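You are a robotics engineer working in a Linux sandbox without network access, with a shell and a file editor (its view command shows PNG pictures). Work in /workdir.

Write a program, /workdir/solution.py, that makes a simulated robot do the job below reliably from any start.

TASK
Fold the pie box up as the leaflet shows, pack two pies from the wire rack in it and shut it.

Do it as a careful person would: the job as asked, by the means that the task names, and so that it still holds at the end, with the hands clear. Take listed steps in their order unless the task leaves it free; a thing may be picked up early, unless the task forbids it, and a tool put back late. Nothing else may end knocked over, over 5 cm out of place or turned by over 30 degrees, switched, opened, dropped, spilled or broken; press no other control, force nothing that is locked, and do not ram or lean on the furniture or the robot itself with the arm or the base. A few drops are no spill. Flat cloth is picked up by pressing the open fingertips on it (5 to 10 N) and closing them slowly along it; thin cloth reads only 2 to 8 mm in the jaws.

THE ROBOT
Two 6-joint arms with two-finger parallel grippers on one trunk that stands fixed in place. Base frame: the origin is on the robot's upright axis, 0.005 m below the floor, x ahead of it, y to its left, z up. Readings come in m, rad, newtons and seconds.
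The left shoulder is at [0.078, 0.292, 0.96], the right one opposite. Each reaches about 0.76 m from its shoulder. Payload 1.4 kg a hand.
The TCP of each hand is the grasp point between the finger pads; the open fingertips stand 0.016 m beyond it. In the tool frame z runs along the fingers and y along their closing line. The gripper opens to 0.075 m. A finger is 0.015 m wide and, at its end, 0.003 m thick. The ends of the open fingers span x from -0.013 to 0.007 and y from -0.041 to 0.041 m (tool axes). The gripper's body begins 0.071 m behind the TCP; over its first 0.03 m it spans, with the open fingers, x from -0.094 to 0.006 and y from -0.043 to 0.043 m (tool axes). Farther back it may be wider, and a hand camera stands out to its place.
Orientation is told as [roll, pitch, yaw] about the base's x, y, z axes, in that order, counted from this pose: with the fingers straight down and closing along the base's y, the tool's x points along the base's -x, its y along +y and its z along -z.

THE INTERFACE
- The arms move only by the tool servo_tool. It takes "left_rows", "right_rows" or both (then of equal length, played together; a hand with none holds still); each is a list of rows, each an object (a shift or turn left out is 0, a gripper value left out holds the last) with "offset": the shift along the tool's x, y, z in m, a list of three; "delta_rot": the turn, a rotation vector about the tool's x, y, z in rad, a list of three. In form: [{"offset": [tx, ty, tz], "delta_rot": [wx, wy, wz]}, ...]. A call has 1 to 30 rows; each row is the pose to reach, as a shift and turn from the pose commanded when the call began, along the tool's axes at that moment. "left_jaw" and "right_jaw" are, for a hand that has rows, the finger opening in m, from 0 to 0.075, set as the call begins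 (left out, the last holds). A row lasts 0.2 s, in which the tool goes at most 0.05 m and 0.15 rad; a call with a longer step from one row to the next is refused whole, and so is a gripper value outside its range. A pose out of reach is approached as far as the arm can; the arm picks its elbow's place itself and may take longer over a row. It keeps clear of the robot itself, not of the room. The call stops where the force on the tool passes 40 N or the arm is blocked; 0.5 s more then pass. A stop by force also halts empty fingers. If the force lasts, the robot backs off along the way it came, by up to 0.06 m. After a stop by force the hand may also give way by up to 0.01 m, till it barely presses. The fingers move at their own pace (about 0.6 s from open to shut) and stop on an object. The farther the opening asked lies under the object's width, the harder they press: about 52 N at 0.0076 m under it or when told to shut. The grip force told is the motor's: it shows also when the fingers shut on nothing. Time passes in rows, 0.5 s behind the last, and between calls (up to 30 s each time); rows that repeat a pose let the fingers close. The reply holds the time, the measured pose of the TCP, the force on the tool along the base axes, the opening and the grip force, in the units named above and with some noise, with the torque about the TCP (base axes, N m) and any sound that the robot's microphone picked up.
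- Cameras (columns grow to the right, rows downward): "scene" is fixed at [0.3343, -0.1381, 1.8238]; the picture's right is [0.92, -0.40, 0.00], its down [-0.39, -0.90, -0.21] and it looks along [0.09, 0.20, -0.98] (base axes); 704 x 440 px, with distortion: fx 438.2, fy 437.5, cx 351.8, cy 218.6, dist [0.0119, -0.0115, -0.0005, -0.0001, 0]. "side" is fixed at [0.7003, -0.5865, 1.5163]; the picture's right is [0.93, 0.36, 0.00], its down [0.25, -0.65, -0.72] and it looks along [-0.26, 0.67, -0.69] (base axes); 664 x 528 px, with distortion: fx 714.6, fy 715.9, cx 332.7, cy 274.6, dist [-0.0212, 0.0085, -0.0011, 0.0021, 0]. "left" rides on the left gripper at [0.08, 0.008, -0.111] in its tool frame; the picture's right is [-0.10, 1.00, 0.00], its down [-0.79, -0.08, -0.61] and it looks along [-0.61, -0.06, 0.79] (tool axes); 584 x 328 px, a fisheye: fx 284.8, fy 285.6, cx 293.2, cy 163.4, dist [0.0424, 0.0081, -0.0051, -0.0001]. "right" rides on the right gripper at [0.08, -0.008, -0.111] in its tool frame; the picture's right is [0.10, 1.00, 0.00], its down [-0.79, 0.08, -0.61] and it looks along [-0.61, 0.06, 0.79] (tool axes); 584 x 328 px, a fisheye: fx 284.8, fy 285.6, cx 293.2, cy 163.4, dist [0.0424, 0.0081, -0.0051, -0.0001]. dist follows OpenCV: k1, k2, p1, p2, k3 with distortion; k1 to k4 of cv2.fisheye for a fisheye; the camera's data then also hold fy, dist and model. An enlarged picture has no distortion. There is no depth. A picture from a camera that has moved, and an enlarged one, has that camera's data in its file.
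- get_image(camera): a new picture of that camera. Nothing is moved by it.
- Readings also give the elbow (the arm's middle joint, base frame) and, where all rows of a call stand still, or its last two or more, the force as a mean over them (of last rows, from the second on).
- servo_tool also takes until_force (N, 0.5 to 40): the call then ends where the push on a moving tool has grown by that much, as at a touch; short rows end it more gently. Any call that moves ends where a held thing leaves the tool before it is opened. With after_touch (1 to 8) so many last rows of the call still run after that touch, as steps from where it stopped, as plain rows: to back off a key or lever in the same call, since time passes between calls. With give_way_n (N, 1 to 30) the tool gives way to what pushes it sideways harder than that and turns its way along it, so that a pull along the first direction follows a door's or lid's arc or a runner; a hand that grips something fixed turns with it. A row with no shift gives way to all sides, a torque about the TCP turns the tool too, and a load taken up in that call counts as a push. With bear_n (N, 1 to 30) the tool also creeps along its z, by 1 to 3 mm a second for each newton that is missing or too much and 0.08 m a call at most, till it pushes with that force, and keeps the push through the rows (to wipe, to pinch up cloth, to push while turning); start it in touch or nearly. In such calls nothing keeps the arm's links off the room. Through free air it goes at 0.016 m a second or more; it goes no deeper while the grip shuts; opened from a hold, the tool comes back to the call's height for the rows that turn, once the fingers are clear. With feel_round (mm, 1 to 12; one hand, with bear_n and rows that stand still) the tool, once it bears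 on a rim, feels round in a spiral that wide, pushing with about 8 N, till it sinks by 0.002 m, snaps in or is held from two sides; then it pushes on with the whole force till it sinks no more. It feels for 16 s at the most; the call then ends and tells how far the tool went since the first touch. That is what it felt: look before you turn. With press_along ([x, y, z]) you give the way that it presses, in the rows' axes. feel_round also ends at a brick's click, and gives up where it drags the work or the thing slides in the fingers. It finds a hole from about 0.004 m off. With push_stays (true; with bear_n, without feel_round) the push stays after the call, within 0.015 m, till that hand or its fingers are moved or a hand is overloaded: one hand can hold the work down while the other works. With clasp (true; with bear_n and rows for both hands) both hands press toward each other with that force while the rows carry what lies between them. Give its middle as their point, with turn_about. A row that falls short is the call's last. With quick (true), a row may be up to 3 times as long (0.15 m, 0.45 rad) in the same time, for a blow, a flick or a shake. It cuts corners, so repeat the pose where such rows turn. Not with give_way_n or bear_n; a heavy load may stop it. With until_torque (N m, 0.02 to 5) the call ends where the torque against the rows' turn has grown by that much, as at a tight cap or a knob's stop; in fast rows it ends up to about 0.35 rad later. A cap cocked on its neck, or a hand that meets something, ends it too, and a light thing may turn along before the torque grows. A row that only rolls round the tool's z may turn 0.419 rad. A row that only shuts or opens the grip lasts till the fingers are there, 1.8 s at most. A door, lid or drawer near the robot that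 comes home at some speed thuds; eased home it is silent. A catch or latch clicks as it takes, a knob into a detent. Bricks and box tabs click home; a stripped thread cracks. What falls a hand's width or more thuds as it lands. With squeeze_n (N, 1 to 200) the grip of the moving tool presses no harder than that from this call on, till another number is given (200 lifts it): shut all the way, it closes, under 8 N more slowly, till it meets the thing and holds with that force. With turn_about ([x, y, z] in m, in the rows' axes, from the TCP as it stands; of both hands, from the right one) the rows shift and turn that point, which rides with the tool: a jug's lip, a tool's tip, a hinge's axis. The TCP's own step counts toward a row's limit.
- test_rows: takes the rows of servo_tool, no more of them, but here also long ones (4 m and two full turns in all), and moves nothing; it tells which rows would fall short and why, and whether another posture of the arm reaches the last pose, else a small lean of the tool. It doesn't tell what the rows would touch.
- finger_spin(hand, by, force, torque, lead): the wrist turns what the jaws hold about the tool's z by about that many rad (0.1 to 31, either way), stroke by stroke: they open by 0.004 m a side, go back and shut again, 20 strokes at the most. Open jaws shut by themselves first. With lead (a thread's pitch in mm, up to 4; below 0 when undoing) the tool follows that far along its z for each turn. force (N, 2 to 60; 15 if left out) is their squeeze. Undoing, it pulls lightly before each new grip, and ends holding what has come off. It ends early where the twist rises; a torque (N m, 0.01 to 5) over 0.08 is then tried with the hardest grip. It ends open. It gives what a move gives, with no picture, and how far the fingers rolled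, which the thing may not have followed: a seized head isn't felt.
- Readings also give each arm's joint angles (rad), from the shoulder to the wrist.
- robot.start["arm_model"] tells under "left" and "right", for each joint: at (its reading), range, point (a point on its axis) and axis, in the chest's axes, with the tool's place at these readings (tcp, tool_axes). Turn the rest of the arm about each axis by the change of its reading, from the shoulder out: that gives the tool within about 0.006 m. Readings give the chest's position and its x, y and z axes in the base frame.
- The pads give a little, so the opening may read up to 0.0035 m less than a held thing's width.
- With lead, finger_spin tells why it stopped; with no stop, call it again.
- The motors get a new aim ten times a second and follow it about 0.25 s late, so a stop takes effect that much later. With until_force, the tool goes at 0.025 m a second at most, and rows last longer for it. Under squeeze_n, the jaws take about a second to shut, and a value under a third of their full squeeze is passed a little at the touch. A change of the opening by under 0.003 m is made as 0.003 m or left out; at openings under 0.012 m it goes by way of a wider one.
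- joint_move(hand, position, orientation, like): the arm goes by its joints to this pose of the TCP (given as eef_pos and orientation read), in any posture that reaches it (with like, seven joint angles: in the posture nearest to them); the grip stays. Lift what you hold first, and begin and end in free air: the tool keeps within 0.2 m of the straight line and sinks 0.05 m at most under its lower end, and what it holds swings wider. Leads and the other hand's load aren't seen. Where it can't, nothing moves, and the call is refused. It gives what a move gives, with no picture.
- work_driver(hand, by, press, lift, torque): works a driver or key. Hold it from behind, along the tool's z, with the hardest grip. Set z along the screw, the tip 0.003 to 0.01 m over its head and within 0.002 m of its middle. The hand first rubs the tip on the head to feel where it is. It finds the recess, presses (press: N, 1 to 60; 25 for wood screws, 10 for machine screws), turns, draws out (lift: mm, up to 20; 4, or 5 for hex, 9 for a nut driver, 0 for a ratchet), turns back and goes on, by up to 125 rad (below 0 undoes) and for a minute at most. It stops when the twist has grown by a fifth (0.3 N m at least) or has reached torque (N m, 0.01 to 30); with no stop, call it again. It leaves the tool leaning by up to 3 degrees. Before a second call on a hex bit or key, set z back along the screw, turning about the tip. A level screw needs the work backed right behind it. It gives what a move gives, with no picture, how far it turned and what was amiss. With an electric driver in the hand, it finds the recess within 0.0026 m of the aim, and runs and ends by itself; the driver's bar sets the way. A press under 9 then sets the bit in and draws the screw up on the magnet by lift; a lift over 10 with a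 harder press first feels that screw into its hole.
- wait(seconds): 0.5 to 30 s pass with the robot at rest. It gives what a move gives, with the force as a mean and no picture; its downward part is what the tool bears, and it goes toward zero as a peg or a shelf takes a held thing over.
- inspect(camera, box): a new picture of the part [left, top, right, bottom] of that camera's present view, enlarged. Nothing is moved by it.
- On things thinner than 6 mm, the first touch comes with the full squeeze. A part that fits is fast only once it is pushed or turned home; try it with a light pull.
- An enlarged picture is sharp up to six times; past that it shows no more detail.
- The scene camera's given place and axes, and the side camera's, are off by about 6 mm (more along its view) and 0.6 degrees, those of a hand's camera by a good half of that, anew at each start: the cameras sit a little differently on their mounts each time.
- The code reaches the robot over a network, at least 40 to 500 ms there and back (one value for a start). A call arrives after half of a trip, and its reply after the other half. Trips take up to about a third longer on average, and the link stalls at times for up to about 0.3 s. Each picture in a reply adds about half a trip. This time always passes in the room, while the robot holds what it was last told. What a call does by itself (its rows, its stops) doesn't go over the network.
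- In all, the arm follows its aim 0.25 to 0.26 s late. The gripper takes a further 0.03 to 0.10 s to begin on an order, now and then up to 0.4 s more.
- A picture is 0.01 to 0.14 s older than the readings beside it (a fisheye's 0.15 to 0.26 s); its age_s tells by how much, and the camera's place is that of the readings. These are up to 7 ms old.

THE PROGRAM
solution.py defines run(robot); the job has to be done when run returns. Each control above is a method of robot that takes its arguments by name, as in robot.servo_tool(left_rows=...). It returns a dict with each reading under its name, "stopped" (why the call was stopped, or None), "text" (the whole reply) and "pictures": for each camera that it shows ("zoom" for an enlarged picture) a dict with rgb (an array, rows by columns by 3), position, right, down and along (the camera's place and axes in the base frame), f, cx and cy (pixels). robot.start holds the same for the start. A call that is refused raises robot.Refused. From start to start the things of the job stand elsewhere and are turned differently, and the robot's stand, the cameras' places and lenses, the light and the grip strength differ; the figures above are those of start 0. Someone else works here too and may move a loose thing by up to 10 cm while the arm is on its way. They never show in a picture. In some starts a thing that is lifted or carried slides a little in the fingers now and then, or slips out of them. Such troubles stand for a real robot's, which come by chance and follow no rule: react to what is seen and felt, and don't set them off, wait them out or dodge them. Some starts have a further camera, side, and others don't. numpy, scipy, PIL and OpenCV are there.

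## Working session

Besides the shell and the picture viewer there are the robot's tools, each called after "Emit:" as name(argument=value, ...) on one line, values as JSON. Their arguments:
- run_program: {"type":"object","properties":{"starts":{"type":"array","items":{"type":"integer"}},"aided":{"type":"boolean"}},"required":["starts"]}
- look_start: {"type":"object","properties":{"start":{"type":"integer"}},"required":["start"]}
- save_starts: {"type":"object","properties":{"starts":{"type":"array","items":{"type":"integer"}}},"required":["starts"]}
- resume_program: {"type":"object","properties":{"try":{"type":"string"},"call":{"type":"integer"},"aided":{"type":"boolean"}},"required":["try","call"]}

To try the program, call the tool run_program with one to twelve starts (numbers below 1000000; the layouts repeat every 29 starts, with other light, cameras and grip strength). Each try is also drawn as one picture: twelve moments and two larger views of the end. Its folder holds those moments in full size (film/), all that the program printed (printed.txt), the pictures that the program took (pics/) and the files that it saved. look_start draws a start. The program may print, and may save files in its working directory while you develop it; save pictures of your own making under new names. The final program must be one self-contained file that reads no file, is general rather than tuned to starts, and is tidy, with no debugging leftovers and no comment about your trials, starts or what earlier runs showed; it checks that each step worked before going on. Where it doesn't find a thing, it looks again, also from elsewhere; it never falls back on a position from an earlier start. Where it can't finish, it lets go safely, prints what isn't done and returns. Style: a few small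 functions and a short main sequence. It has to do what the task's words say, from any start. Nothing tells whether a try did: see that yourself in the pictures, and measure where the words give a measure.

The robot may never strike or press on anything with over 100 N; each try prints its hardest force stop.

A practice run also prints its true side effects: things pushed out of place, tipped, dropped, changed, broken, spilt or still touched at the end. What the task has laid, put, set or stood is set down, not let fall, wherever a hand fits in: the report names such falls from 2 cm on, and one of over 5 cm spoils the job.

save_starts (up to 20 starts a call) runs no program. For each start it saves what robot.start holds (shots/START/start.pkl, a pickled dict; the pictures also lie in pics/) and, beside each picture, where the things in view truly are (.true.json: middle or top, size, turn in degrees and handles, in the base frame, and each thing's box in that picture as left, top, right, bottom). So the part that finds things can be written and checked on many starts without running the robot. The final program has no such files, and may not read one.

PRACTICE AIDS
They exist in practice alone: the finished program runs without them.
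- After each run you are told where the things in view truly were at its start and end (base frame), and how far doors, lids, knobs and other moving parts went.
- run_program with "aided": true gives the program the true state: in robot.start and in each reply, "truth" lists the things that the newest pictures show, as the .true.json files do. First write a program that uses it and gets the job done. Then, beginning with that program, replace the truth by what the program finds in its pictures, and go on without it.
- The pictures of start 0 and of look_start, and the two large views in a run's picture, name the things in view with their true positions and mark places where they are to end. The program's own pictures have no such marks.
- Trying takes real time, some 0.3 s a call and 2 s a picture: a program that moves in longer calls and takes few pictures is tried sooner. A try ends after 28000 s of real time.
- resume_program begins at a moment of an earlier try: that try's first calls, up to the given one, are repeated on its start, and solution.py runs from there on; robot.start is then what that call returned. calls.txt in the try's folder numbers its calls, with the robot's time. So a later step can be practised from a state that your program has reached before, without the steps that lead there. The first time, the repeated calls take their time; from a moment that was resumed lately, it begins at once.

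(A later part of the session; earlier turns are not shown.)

```bash
cd /workdir && cat final.py && wc -l s/*.py && grep -n '.\{131,\}' s/*.py | grep -v ' rep(' && head -30 s/a_geo.py
```

```text
# builds the self-contained final solution.py from s/*.py
import glob,re,sys,symtable,builtins,ast
src=''.join(open(f).read() for f in sorted(glob.glob('s/[a-y]_*.py')))
src=re.sub(r'except Trouble as trouble:\n +rep\("TROUBLE in look.*\n','except Trouble:\n',src)
src=''.join(l for l in src.splitlines(True) if not re.match(r' +(rep|note)\(',l)).rstrip()+'\n'
def undefined(t,G):
    return [(t.get_name(),s.get_name()) for s in t.get_symbols() if s.is_global() and s.is_referenced() and s.get_name() not in G]+[u for c in t.get_children() for u in undefined(c,G)]
T=symtable.symtable(src,'s','exec');G={s.get_name() for s in T.get_symbols() if s.is_assigned() or s.is_imported()};u=undefined(T,G|set(dir(builtins)));assert not u,u
names=G|{n.name for n in ast.walk(ast.parse(src)) if isinstance(n,ast.FunctionDef)}
print('unused',[n for n in names if len(re.findall(r'\b%s\b'%n,src))<2],'lines',src.count('\n'),'long',sum(len(l)>130 for l in src.splitlines()))
open(sys.argv[1] if sys.argv[1:] else 'solution.py','w').write(src)
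  110 s/a_geo.py
  169 s/b_arm.py
   32 s/c_cam.py
  135 s/d_box.py
  258 s/e_rig.py
  411 s/f_see.py
  405 s/g_fold.py
   88 s/h_pies.py
  178 s/i_main.py
 1786 total
s/e_rig.py:230:        card = [(np.array([inward for inward, _ in each]), each[0][1]) for each in zip(*(box.solids(touching) for box in boxes or [self.box]))]
s/f_see.py:30:        self.shade = np.dstack([shade, cv2.dilate(cv2.morphologyEx(shade[..., 2] - shade[..., 0], cv2.MORPH_TOPHAT, brush), brush)])
s/f_see.py:84:        self.camera = self.camera @ turns[self.contrast(moved(self.camera @ inv(self.camera @ turns) @ box.frame, box.outline()[::3]), PALE, 6).argmax()]
s/f_see.py:87:            self.camera = self.camera @ nudge(adjust(lambda twist: self.misfit(marks, edges, self.camera @ nudge(twist)) * 3 / reach,
s/f_see.py:99:        frames = pose(turn(steps[:, :1] * [0, 0, 1 / norm(edges[:, 0], axis=1).max()]) @ frame[:3, :3], frame[:3, 3] + steps[:, 1:])
s/f_see.py:119:    lines = (pose(rz(angle) @ leaflet[:3, :3], box.frame[:3, 3]) @ pose(at=grid(range(-280, -70, 4), [0], [0])) for angle in range(-16, 17))
s/f_see.py:222:        found.append(search(views, outline, BRIGHT if standing_sides(rig.box) else PALE, nearby(middle, 348, 12, range(0, 360, 4)), 9, rise))
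s/g_fold.py:127:    return fingers(box.hinge(name), (radius * cos(angle), along, radius * sin(angle)), angle + askew - 90, width, side * flip, flip)
s/g_fold.py:226:        return [drawn_back(ready, 45), ready] + [pinch(state, name, grip) for state in states((start + askew, 0), (end, 1), count)]
s/g_fold.py:356:    swing = list(zip(np.linspace(box.angles["back wall"] - 6, 91, 7), [sag] * 7, np.multiply([115, 115, 107, 92, 74, 62, 62], sag < 25)))
s/g_fold.py:357:    swing += [(91, sag, radius) for radius in (20, 40) if sag >= 25] + [(91, lid, 62) for lid in np.arange(56, min(sag + 6, 55), -8)[::-1]]
s/g_fold.py:362:        aims.append(fingers(hinge, upper, max(heading(span), -25 - 0.55 * wall, -62), min(norm(span), np.clip(2 * wall - 90, 0, 74)), *way, -1))
s/g_fold.py:375:            + [fingers(hinge, spot("lid", 88, lid), roll, 40, *way, -1) for lid, roll in ((81, -5), (81, 2), (85, 2), (90, 2), (95, 2))])
s/h_pies.py:28:    costs = [max(picking_cost(rig, pose(at=shift - 15 * unit(shift)) @ pie) for pie in rig.pies) + norm(shift) / 300 for shift in shifts]
s/i_main.py:29:    spots = spots[(gaps.min(0) >= min(gaps[0, 0], 5) - 3) & (np.minimum(gaps[-1], room(rig, paths[-1], outline, lying, solids)) > 12)]
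import re
from collections import namedtuple
from contextlib import suppress
from copy import copy
from itertools import chain, product

import cv2
import numpy as np
from numpy.linalg import inv, norm
from scipy.optimize import least_squares
from scipy.spatial import KDTree
from scipy.spatial.distance import cdist
from scipy.spatial.transform import Rotation

HANDS = ("left", "right")
DOWN = np.diag([-1.0, 1.0, -1.0])


class Trouble(Exception):
    """A step could not be done."""


# ---------------------------------------------------------------- poses

def pose(rot=np.eye(3), at=(0, 0, 0)):
    rot, at = np.asarray(rot), np.asarray(at)
    out = np.zeros(np.broadcast_shapes(rot.shape[:-2], at.shape[:-1]) + (4, 4))
    out[..., :3, :3], out[..., :3, 3], out[..., 3, 3] = rot, at, 1
    return out
```

```bash
cd /workdir && cat s/i_main.py && cat ed.py
```

```text
# ---------------------------------------------------------------- the job

HANDY = np.array([385, 150, -85])      # x, y and heading at which both arms reach all of the box


def room(rig, frames, outline, feet, solids):
    """For each frame, how far a thing's outline there stays from other things, and its feet from the table's edge."""
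    return np.minimum(clearance(place(frames, outline), 0, solids), place(inv(rig.brink) @ frames, feet)[..., 0].min(-1))


def spot_of(box):
    return np.r_[box.frame[:2, 3], (heading(box.frame[:, 0]) + 180) % 360 - 180]


def frame_at(rig, spots):
    return pose(rz(spots[..., 2]), spots * [1, 1, 0] + [0, 0, rig.box.frame[2, 3]])


def free_spots(rig, offset):
    """Places (x, y, heading) on a lattice to which the box can be slid, the handiest first. The flat blank isn't turned."""
    here = spot_of(rig.box)
    headings = np.arange(-121, -24, 12) + 12 * offset if standing_sides(rig.box) else here[2:]
    spots = grid(np.arange(310, 511, 25) + 25 * offset, np.arange(-90, 311, 40) + 40 * offset, headings)
    spots = spots[norm((spots - here) * [1, 1, 3], axis=1) > 16]
    paths = frame_at(rig, np.linspace(here, spots, 12))
    outline, solids = Box(pose(), rig.box.angles).edges()[::8, 0], [COLUMN, *rig.obstacles()]
    gaps = room(rig, paths, outline, grid([-69, 69], [-82, 82], [0]), solids)
    lying = grid([-180 * (rig.box.angles["back wall"] < 15), 150 * (rig.box.angles["front wall"] < 15)], [0], [0])
    spots = spots[(gaps.min(0) >= min(gaps[0, 0], 5) - 3) & (np.minimum(gaps[-1], room(rig, paths[-1], outline, lying, solids)) > 12)]
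    return spots[np.argsort(norm((spots - HANDY) / [35, 70, 16], axis=1) + norm((spots - here) / [100, 150, 40], axis=1))]


def easy_spot(rig, step, args):
    """Where the arms can do a step with ease; the box stays where it is unless that is much worse."""
    def cost(frame):
        trial = copy(rig)
        trial.box = Box(frame, rig.box.angles)
        with suppress(Trouble):
            return next(step(trial, *args))
        return np.inf
    least, goal, enough = cost(rig.box.frame) - 1.5, spot_of(rig.box), 1.5
    for spot in chain(*(free_spots(rig, offset) for offset in (0, 0.5))) if least > enough else []:
        there = cost(frame_at(rig, spot))
        if there < least:
            least, goal = there, spot
        enough += 0.04 * (there < np.inf)
        if least < enough:
            break
    rep("way %.1f %s" % (least, goal if goal[0] % 0.5 == 0 else None), plain=True)
    return goal


def slide_box(rig, goal):
    """Bring the box to a spot, in legs that an arm can do in one grip."""
    for _ in range(8):
        here = spot_of(rig.box)
        way = (goal - here) * [1, 1, bool(standing_sides(rig.box))]
        if norm(way * [1, 1, 3]) < 15:
            return
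        if standing_sides(rig.box):
            list(shift_box(rig, frame_at(rig, here + way / np.ceil(norm(way / [190, 190, 65])))))
        else:
            middle = rig.box.frame @ pose(at=[-45, 0, 0])
            drag(rig, middle, pose(at=way) @ middle, grid([-45, 0, 45, 85], [-45, 0, 45], [0]))
            rig.box = Box(pose(at=way) @ rig.box.frame, rig.box.angles)
        look_at_box(rig)


def attempt(rig, done, step, *args, tries=4, needed=True, looks=(look_at_box,)):
    """Repeat a step, looking again each time, until it is done. A step yields its cost before it moves anything."""
    reason = "it did not stay as it should"
    for _ in range(tries):
        if done():
            return
        try:
            rep("== %s %s" % (step.__name__, args), plain=True)
            slide_box(rig, easy_spot(rig, step, args))
            list(step(rig, *args))
        except Trouble as trouble:
            rep("TROUBLE %s" % trouble, *HANDS, trouble=True)
            reason = trouble
            rig.let_go()
        for look in looks:
            try:
                look(rig)
            except Trouble as trouble:
                rep("TROUBLE in look %s" % trouble, *HANDS, trouble=True)
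                rig.let_go()
                look(rig)
    if needed and not done():
        raise Trouble(reason)


def past(rig, name, angle):
    return lambda: rig.box.angles[name] > angle


def fold_past(rig, name, least, wanted, step, *args, tries=5):
    """Fold a panel until it is seen to stay past the least angle, then a few times more if it is short of the wanted one."""
    attempt(rig, past(rig, name, least), step, *args, tries=tries)
    attempt(rig, past(rig, name, wanted), step, *args, tries=3, needed=False)


def raise_sides(rig):
    for name in sorted(SIDES, key=lambda side: rig.box.hinge(side)[0, 3]):
        fold_past(rig, name, 74, 85, crease, name, tries=12)


def fold_ears(rig):
    for wanted, name in product((85, 76), EARS):
        fold_past(rig, name, 70, wanted, fold_in, name)


def close_front(rig):
    def rolled():
        return rig.clicks > 1 or rig.box.angles["front wall"] > 78 and sum(rig.box.angles[name] for name in FRONT) > 235
    attempt(rig, past(rig, "front wall", 15), tip_box, "front wall", 55)
    for last in (False, False, True):
        for name in () if rolled() else SIDES:
            attempt(rig, past(rig, name, 86), square_side, name, tries=1, needed=False)
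        attempt(rig, rolled, roll_front, tries=1, needed=last)
    attempt(rig, lambda: rig.loose == LID, press_tabs)


def raise_lid(rig):
    """The wings' creases are broken in while the lid still lies: later the hands have no room for that."""
    for name in WINGS:
        attempt(rig, past(rig, name, 24), crease, name, tries=5, needed=False)
    fold_past(rig, "back wall", 20, 28, tip_box, "back wall", 84)
    for name in WINGS:
        fold_past(rig, name, 70, 87, fold_in, name)
    fold_past(rig, "flap", 35, 45, fold_flap)


def pack_pies(rig):
    looks = (look_at_box, look_at_pies)
    look_at_pies(rig)
    for count in (1, 2):
        attempt(rig, lambda: all(picking_cost(rig, pie) < 2.5 for pie in rig.pies), pull_rack, needed=False, looks=looks)
        attempt(rig, lambda: len(rig.packed) >= count, pack_pie, tries=6, looks=looks)
    with suppress(Trouble):
        tidy_up(rig)


def tidy_up(rig):
    attempt(rig, lambda: rack_is_home(rig), return_rack, tries=3, looks=(look_at_box, look_at_rack))


def close_lid(rig):
    def shut():
        return rig.lid_home and rig.box.angles["back wall"] + rig.box.angles["lid"] > 173
    for count in range(5):
        attempt(rig, shut, shut_lid, tries=1, needed=count == 4)
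        if shut():
            return
        for name in SIDES * (count > 0):
            attempt(rig, shut, square_side, name, tries=1, needed=False)
        for name in WINGS * (count == 2):
            attempt(rig, past(rig, name, 90), fold_in, name, tries=1, needed=False)
        attempt(rig, past(rig, "flap", 42), fold_flap, needed=False)


STAGES = {survey: "finding the things", raise_sides: "folding up the sides", fold_ears: "folding in the ears",
          close_front: "closing the front wall", raise_lid: "folding the back wall, wings and flap",
          pack_pies: "packing the pies", close_lid: "shutting the lid", tidy_up: "putting the rack back if it was pulled"}


def run(robot):
    rig, left = Rig(robot), dict(STAGES)
    try:
        for stage in STAGES:
            stage(rig)
            del left[stage]
    except (Trouble, robot.Refused) as trouble:
        print(f"Stopped because {trouble}. Not done: {'; '.join(left.values())}.")
        rig.let_go()
    with suppress(Trouble):
        rig.approach()
# tiny editing helpers (dev only)
def sub(f,a,b,n=1):
    s=open(f).read();assert s.count(a)>=1,(f,a[:60]);assert n==0 or s.count(a)==n,(f,s.count(a),a[:60]);open(f,'w').write(s.replace(a,b))
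def cut(f,a,b,new):
    s=open(f).read();i=s.index(a);j=s.index(b,i+1) if b else len(s);open(f,'w').write(s[:i]+new+s[j:])
A,B,C,D,E,F,G,H,I=['s/'+n+'.py' for n in 'a_geo b_arm c_cam d_box e_rig f_see g_fold h_pies i_main'.split()]
```

```bash
cd /workdir && cat s/f_see.py
```

```text
# ---------------------------------------------------------------- seeing

Marks = namedtuple("Marks", "index spots normals")      # edge points, where they show, and the way across the edge there
Sighting = namedtuple("Sighting", "votes clarity box")      # support by all pictures, and its mean in the first
# What tells a thing from its surroundings: mixes of the logarithms of red, green and blue, and of thin grey lines.
PALE = [(0, 0, 1, 0), (-1, 0, 1, 0)]
BRIGHT = PALE[:1]
WOODEN = [(0.35, 0, 0, 0)]
BAKED = [(0.35, 0.45, -0.42, 0)]
WIRY, STEEL = [(0, 0, 0, 1.5)], [(-1, 0, 1, 0)]
CLEAR = 0.22        # the least clarity of a sighting that is believed
PIE, RACK = (50, 94), (189, 122)


def adjust(misfit, spread):
    """The values, of about this spread, that make the misfits least; gross misfits count little."""
    def costs(values):
        errors = misfit(values * spread)
        return np.r_[errors / (1 + errors ** 2) ** 0.35, values]
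    return least_squares(costs, np.zeros(len(spread)), ftol=1e-4, max_nfev=30).x * spread


class View:
    """A picture and where it was taken from; the balls that fill the robot are blotted out."""

    def __init__(self, picture, camera, centres, radii):
        self.picture, self.camera = picture, camera
        shade = np.log(cv2.GaussianBlur(picture["rgb"].astype(np.float32), (0, 0), 0.7) + 8)
        brush = np.ones([int(picture["f"] / 220) * 2 + 1] * 2)
        self.shade = np.dstack([shade, cv2.dilate(cv2.morphologyEx(shade[..., 2] - shade[..., 0], cv2.MORPH_TOPHAT, brush), brush)])
        self.blot(centres, radii + 3)

    def blot(self, centres, radii):
        for centre, radius in zip(place(inv(self.camera), centres), np.broadcast_to(radii, len(centres))):
            if centre[2] > 0.3 * norm(centre) and norm(centre) > 1.5 * radius:
                size = int(self.picture["f"] * radius / norm(centre))
                cv2.circle(self.shade, np.int32(pixels(self.picture, centre)), size, (np.nan,) * 4, -1)

    def eye(self):
        return self.camera[:3, 3]

    def spots(self, points):
        return pixels(self.picture, place(inv(self.camera), points))

    def across(self, edges):
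        """Where edge points show, and the step of a millimetre out of their faces, in pixels."""
        spots = self.spots(edges[..., 0, :])
        along = unit(self.spots(edges[..., 0, :] + edges[..., 1, :]) - spots)
        scale = self.picture["f"] / norm(edges[..., 0, :] - self.eye(), axis=-1, keepdims=True)
        return spots, along[..., ::-1] * [-1, 1] * scale

    def contrast(self, edges, tints, reach):
        """For each of a batch of outlines, the share of it where both tints are stronger inside than outside."""
        spots, out = self.across(edges)
        step = (sample(self.shade, spots - reach * out) - sample(self.shade, spots + reach * out)) @ np.transpose(tints)
        return np.nan_to_num(np.clip(step.min(-1) / 0.2, 0, 1), nan=0.15).mean(-1)

    def support(self, edges):
        """For each edge point, how much the picture speaks for or against an edge of pale card there."""
        spots, out = self.across(edges)
        step = (sample(self.shade, spots - 2.2 * unit(out)) - sample(self.shade, spots + 2.2 * unit(out))) @ np.transpose(PALE)
        return np.nan_to_num(np.clip((step / [0.3, 0.18]).max(-1), 0, 1) - 0.2)

    def marks(self, box, reach):
        """The sharpest drop in blue within so many pixels of each edge point that shows."""
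        edges = box.edges()
        index = np.flatnonzero(box.shown(self.eye()))
        spots, out = self.across(edges[index])
        normals, ways = unit(out), np.arange(-reach - 1.5, reach + 1.6, 0.25)
        blue = sample(self.shade, spots[:, None] + normals[:, None] * ways[:, None])[..., 2]
        drop = np.nan_to_num(np.exp(blue[:, :-8]) - np.exp(blue[:, 8:])) / np.exp(blue.max(1, keepdims=True))
        peak = drop.argmax(1)
        good = (drop.max(1) > 0.07) & (peak > 0) & (peak < drop.shape[1] - 1)
        return Marks(index[good], (spots + normals * ways[peak + 4, None])[good], normals[good])

    def misfit(self, marks, edges, camera):
        """By how many pixels the edge points would miss their marks from there."""
        return ((pixels(self.picture, place(inv(camera), edges[marks.index, 0])) - marks.spots) * marks.normals).sum(-1)

    def align(self, box, swing):
        """Correct the camera's place, which may be turned by so many degrees, by how it shows the flat blank."""
        edges = box.edges()
        turns = pose(turn(np.radians(grid(*[np.linspace(-swing, swing, count) for count in (27, 27, 5)]))))
        self.camera = self.camera @ turns[self.contrast(moved(self.camera @ inv(self.camera @ turns) @ box.frame, box.outline()[::3]), PALE, 6).argmax()]
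        for reach in (12, 7, 4, 2):
            marks = self.marks(box, reach)
            self.camera = self.camera @ nudge(adjust(lambda twist: self.misfit(marks, edges, self.camera @ nudge(twist)) * 3 / reach,
                                                     np.repeat([10, 0.03], 3)))


def search(views, edges, tints, batches, reach, rise=0):
    """The frame, among batches of them and then round the best, in which an outline shows best, and how well."""
    def scores(frames):
        return np.mean([view.contrast(moved(frames, edges), tints, reach) for view in views], 0)
    frames = np.array([batch[scores(batch).argmax()] for batch in batches])
    for step in (reach / 2, reach / 4, reach / 6):
        frame, reach = frames[scores(frames).argmax()], max(2 * step, 1.5)
        steps = grid(*[range(-3, 4)] * 3, range(-rise, rise + 1)) * step
        frames = pose(turn(steps[:, :1] * [0, 0, 1 / norm(edges[:, 0], axis=1).max()]) @ frame[:3, :3], frame[:3, 3] + steps[:, 1:])
    return frames[scores(frames).argmax()], scores(frames).max()


def oblong(length, width):
    return np.multiply([(-1, -1), (1, -1), (1, 1), (-1, 1)], (length / 2, width / 2))


def find_leaflet(views, box):
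    """The lower edge of the leaflet that stands behind the blank."""
    places = grid(range(150, 420, 6), range(-300, 301, 15), [0])
    frames = (pose(rz(angle), box.frame[:3, 3]) @ pose(at=places) for angle in range(-70, 71, 2))
    return search(views, rim(np.add(oblong(120, 410), (60, 0)), 10)[np.r_[:12, 53:106]], PALE, frames, 9)[0]


def find_brink(views, box, leaflet):
    """The table's edge between the robot and the blank; the leaflet faces it."""
    for view in views:
        view.blot(box.edges()[:, 0], 26)
    edge = np.array([((0, y, 0), (0, -1, 0)) for y in np.linspace(-650, 650, 100)])
    lines = (pose(rz(angle) @ leaflet[:3, :3], box.frame[:3, 3]) @ pose(at=grid(range(-280, -70, 4), [0], [0])) for angle in range(-16, 17))
    brink, _ = search(views, edge, WOODEN, lines, 20)
    return brink @ pose(at=place(inv(brink), box.frame[:3, 3]) * [0, 1, 0])


def patch(frame, shift, step=5):
    return place(frame, grid(*[np.arange(-shift, shift + 1, step)] * 2, [0]))


def nearby(frame, shift, step, angles):
    return (pose(rz(angle) @ frame[:3, :3], patch(frame, shift, step)) for angle in angles)


def find_rack(view, frame, shift):
    """The rack's patch of wires, then its bright frame."""
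    frame, _ = search([view], rim(oblong(*RACK) * 1.05, 14), WIRY, nearby(frame, shift, 9, range(-90, 90, 7)), 9)
    wires = np.concatenate([rim(oblong(*RACK), 9), rim(oblong(*RACK) * [0.965, 0.945], 9) * [[1], [-1]]])
    return search([view], wires, STEEL, nearby(frame, 36, 3, np.arange(-15, 16, 2.5)), 1.8)


def find_pie(view, places):
    edges = rim(oblong(*PIE), 10)
    frame, seen = search([view], edges, BAKED, (pose(rz(angle), places) for angle in range(0, 180, 8)), 7)
    return frame, (seen + 2 * view.contrast(moved(frame[None], edges), BAKED, 6)[0]) / 3


def viewpoint(target, rot, distance, slant=19):
    """A hand whose camera has the target in sight, at that slant from the fingers' direction."""
    return Aim(pose(rot @ DOWN, target) @ pose(at=[distance * sin(slant) - 80, 0, 111 - distance * cos(slant)]), np.zeros(3), 0)


def tour(rig, hand, count=16):
    """Pictures of the blank from many postures of an arm, with its joint angles and gear play at each."""
    arm = rig.arms[hand]

    def aims(spin, tilt, roll, x, distance):
        target = place(rig.box.frame, [x, 0, 0])
        return [viewpoint(target, rz(heading(target - arm.foot)) @ ry(-tilt) @ rx(roll) @ rz(spin), distance)]
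    ways = [plan.way for plan in rig.plans(hand, aims, range(-100, 101, 25), (-15, 0, 15, 30, 45), range(-40, 41, 20),
                                           (-140, -60, 20), (250, 310)) if plan.cost < 0.2]
    shots = []
    for way in sorted(map(tuple, np.random.default_rng(0).permutation(ways)[:count])):
        rig.approach(**{hand: aims(*way)[0]})
        rig.wait(0.5)
        shots.append((rig.view(hand), arm.joints, arm.slack))
    return tuple(map(np.array, zip(*shots)))


def calibrate(rig, tours):
    """Find the arms' errors and the blank's place from what the hand cameras saw; gives the share of the edges that fit."""
    box, arms = rig.box, rig.arms.values()
    edges = box.edges()

    def cameras(values):
        frame = box.frame @ pose(rz(values[-1]), values[-4:-1])
        for arm, error, (_, joints, slack) in zip(arms, ERROR_MEAN + values[:-4].reshape(2, -1), tours):
            yield from box.frame @ inv(frame) @ arm.camera(joints, slack, error)

    def misfit(values):
        return np.concatenate([view.misfit(mark, edges, camera) for view, mark, camera in zip(views, marks, cameras(values))])
    views = [view for seen, *_ in tours for view in seen]
    for view in views:
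        view.align(box, 9)
    for noise in (8, 2):
        marks = [view.marks(box, 3) for view in views]
        values = adjust(lambda values: misfit(values) / noise, np.r_[ERROR_SPREAD, ERROR_SPREAD, 12, 12, 15, 0.6])
        for view, camera in zip(views, cameras(values)):
            view.camera = camera
    for arm, error in zip(arms, values[:-4].reshape(2, -1)):
        arm.error = ERROR_MEAN + error
    rig.box = Box(box.frame @ pose(rz(values[-1]), values[-4:-1]))
    return np.mean(np.abs(misfit(values)) < 1.5)


def around(frame, length, width, middle=0):
    return place(frame, grid([middle - length / 2, middle + length / 2], [-width / 2, width / 2], [0, 40]))


def lookout(rig, hand, target):
    """Joint angles at which a hand looks at the target from its own side, where it hides little from the scene camera."""
    arm, side = rig.arms[hand], 1 if hand == "left" else -1

    def aims(roll, spin, distance):
        return [viewpoint(target + [0, 130 * side, 0], rz(spin) @ rx(-side * roll), distance, 28)]
    plans = rig.plans(hand, aims, (35, 25, 10, -10), (0, 20, -20, 45, -45), (400, 340),
                      dislike=lambda roll, spin, distance: (abs(spin) - roll - distance / 10) / 100)
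    return arm.solve(plans[0].aims[0].tool) if plans else arm.rest


def glances(rig, frames, shifts):
    """Views of the table round some places from each camera in turn, and then of a wider part of it."""
    for shift, camera in product(shifts, [*rig.mounts, *HANDS[::-1]]):
        points = np.concatenate([around(frame, 2 * shift + 140, 2 * shift + 140) for frame in frames])
        rig.travel({hand: lookout(rig, hand, points.mean(0)) if hand == camera else arm.rest for hand, arm in rig.arms.items()})
        rig.wait(0.5)
        yield rig.view(camera, points)


def spot_box(rig, views=(), rise=0):
    """Search the whole table for the box: in these views together, then from each camera alone."""
    middle, outline = pose(at=[480, 50, rig.box.frame[2, 3]]), Box(pose(), rig.box.angles).outline()[::4]
    found = []
    for views in chain([views] * bool(views), ([view] for view in glances(rig, [middle], [400]))):
        found.append(search(views, outline, BRIGHT if standing_sides(rig.box) else PALE, nearby(middle, 348, 12, range(0, 360, 4)), 9, rise))
        rep("spot %.2f" % found[-1][1], plain=True)
        if found[-1][1] > 0.36:
            break
    return Box(max(found, key=lambda one: one[1])[0], rig.box.angles)


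def look_at_rack(rig):
    """Look where the rack should be, then all over the table, then closely at what looked most like it."""
    likeliest = 0
    for shift in (180, 450, 90):
        middle = rig.rack
        for view in glances(rig, [middle], [shift]):
            frame, seen = find_rack(view, middle, shift)
            rep("rack %.2f" % seen, plain=True)
            if seen > likeliest:
                likeliest, rig.rack = seen, frame
            if seen > 0.42:
                return
    raise Trouble("the rack is not in sight")


def next_pie(rig, view, found):
    """Another pie, or None. Off the rack and the box, it takes a better likeness."""
    usual = np.r_[place(rig.rack, grid(range(-85, 86, 5), range(-50, 51, 5), [10])), patch(rig.box.frame, 55) + [0, 0, 8]]
    for places, least in ((usual, 0.56), (patch(rig.rack, 330) - [0, 0, 4], 0.82)):
        for pie in found:
            places = places[norm(places - pie[:3, 3], axis=1) > 48]
        pie, seen = find_pie(view, places)
        rep("pie %.2f" % seen, plain=True)
        if seen > least:
            return pie


def look_at_pies(rig):
    look_at_rack(rig)
    found = []
    for view in glances(rig, [rig.rack, rig.box.frame], (60, 300)):
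        while (pie := next_pie(rig, view, found)) is not None:
            found.append(pie)
            if len(found) == 2:
                rig.pies = [pie for pie in found if not rig.box.holds(pie)]
                rig.packed = [inv(rig.box.frame) @ pie for pie in found if rig.box.holds(pie)]
                return
    raise Trouble("a pie is not in sight")


def look_round(rig):
    views = [rig.view(camera) for camera in rig.mounts]
    rig.leaflet = find_leaflet(views, rig.box)
    rig.brink = find_brink(views, rig.box, rig.leaflet)


def blank_in_scene(rig, blank):
    return find_box([rig.view("scene", surroundings(blank, 50))], blank)[0][:3, 3]


def survey(rig):
    """Find the things on the table, and measure the errors of arms and cameras against the flat blank."""
    for _ in range(3):
        rig.approach()
        blank = rig.box = spot_box(rig, [rig.view(camera) for camera in rig.mounts], rise=5)
        before = blank_in_scene(rig, blank)
        look_round(rig)
        fit = calibrate(rig, [tour(rig, hand) for hand in HANDS])
        rig.approach()
        rep("calibrated %.2f %s" % (fit, (rig.box.frame - blank.frame)[:3, 3]), plain=True)
        if fit > 0.8 and norm(blank_in_scene(rig, blank) - before) < 6:
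            break
    else:
        raise Trouble("the hand cameras do not agree on the blank")
    for camera in rig.mounts:
        view = rig.view(camera, surroundings(rig.box, 55))
        view.align(rig.box, 2.6)
        rig.mounts[camera] = view.camera @ inv(camera_pose(view.picture))
    look_round(rig)
    rep("brink %s leaflet %s" % tuple(np.r_[f[:2, 3], heading(f[:, 0])].round() for f in (rig.brink, inv(rig.brink) @ rig.leaflet)), plain=True)
    rig.seen, rig.rack = rig.box, rig.brink @ pose(at=[235, -280, 10])
    look_at_pies(rig)
    look_at_box(rig)


def box_views(rig):
    rig.travel({hand: lookout(rig, hand, place(rig.box.frame, [-35, 0, 20])) for hand in HANDS}, left=0, right=0)
    rig.wait(0.5)
    return [rig.view(camera, surroundings(rig.box, 40)) for camera in ("scene", *HANDS)]


def surroundings(box, margin):
    return np.concatenate([box.edges()[::10, 0] + step for step in grid([-margin, margin], [-margin, margin], [0])])


def find_box(views, box, shift=120):
    """The place near its last one where a box of this shape shows best, and how well."""
    frames = nearby(box.frame, shift, 5, range(-shift // 4, shift // 4 + 1, 3))
    return search(views, box.outline(views[0].eye())[::3], BRIGHT, frames, 5)


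def find_angles(views, box, names, step, last):
    """The angles of some creases that the pictures support best; in doubt, the expected ones or less.

    An edge counts for nothing where it would show on another edge, and for half on its own crease.
    """
    expected = [box.angles[name] for name in names]
    angles = grid(*[np.arange(angle % step - last // 4 // step * step, last, step) for angle in expected])
    ends = box.folded(dict(zip(names, angles[[0, -1]].T))).edges()[:, :, 0]
    moving = norm(ends[0] - ends[1], axis=-1) > 8
    crease = place(box.hinge(names[0]), grid([0], range(-70, 71), [CARD]))

    def winner(batch):
        boxes, more = box.folded(dict(zip(names, batch.T))), batch - expected
        edges = boxes.edges()[:, moving]
        votes = -(3.5 + moving.sum() / 40) * (np.log1p(norm(more, axis=1) / 8) + np.clip((more.sum(1) - 6) / 8, 0, 1))
        for view in views:
            still = np.r_[ends[0, box.shown(view.eye()) & ~moving], place(box.frame, SLOTS)]
            own, apart = (KDTree(view.spots(others)).query(view.spots(edges[:, :, 0]), distance_upper_bound=5)[0] > 4
                          for others in (still, crease))
            votes += (view.support(edges) * boxes.shown(view.eye(), moving) * own * (1 + apart) / 2).sum(1)
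        return votes.max(), *batch[votes.argmax()]
    count = len(angles) // 240 + 1
    return box.folded(dict(zip(names, max(winner(angles[first::count]) for first in range(count))[1:])))


def refine(views, box, loose, reach):
    """Fit the box's place, its loose creases and the hand cameras' bearings to the edges within so many pixels."""
    def changed(values):
        return (Box(box.frame @ pose(rz(values[2]), [*values[:2], 0]), box.angles).folded(
            {name: box.angles[name] + change for name, change in zip(loose, values[12:])}),
            [view.camera @ pose(turn(twist)) for view, twist in zip(views, values[3:12].reshape(3, 3))])

    def misfit(values):
        trial, cameras = changed(values)
        edges = trial.edges()
        return np.concatenate([view.misfit(mark, edges, camera) for view, mark, camera in zip(views, marks, cameras)]) * 2 / reach
    marks = [view.marks(box, reach) for view in views]
    box, cameras = changed(adjust(misfit, np.r_[2, 2, 1, [0.0003] * 3, [0.002] * 6, [1.5] * len(loose)]))
    for view, camera in zip(views, cameras):
        view.camera = camera
    return box


def find_folds(views, box, loose):
    """The box as the pictures show it, beginning with a guess that lies in about the right place."""
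    views = [copy(view) for view in views]
    if loose == LID:
        box = find_angles(views, box, LID[:2], 3, 96)
    for name in loose:
        box = find_angles(views, box, [name], 1.5, 96 if name in LID[:3] else 150)
    for reach in (4, 2.5):
        box = refine(views, box, loose, reach)
    support = [view.support(box.edges()[None, box.shown(view.eye())]) for view in views]
    return Sighting(np.hstack(support).sum(), support[0].mean(), box)


def sight(views, guess, loose):
    """The box as it shows best: where it was, or wherever its guessed shape is found, or else its seen one."""
    def anywhere(box):
        return find_folds(views, Box(find_box(views[:1], box)[0], box.angles), loose)
    found = [find_folds(views, guess, loose), anywhere(guess)]
    if max(one.clarity for one in found) < 1.5 * CLEAR:
        found.append(anywhere(found[0].box))
    return max(found, key=lambda one: one.votes)


def look_at_box(rig):
    """Find the box again after a step: as expected, unless the pictures fit its state before the step clearly better."""
    for _ in range(4):
        before, views = rig.box.frame, box_views(rig)
        old, found = Box(before, rig.seen.angles), sight(views, rig.box, rig.loose)
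        if norm((old.edges() - rig.box.edges())[:, 0], axis=1).mean() > 8:
            rival = sight(views, old, rig.loose)
            found = rival if rival.votes > found.votes + 10 else found
        rep("look", box=found.box, seen=found.clarity)
        rig.box = found.box if found.clarity > CLEAR else spot_box(rig)
        if found.clarity > CLEAR and norm((rig.box.frame - before)[:3, 3]) < 30:
            rig.seen = rig.box
            return
    raise Trouble("the box can't be made out")


def come_to_box(rig, **aims):
    """Bring the hands to these aims and make sure that the box still lies where it was seen."""
    rig.approach(**aims)
    views = [rig.view(camera, surroundings(rig.box, 90)) for camera in ("scene", list(aims)[-1])]
    (frame, seen), (_, here) = find_box(views, rig.box), find_box(views, rig.box, 0)
    rep("check %.2f %.2f %.0f" % (here, seen, norm((frame - rig.box.frame)[:3, 3])), plain=True)
    if seen > here + 0.12:
        raise Trouble("the box has been moved")
```

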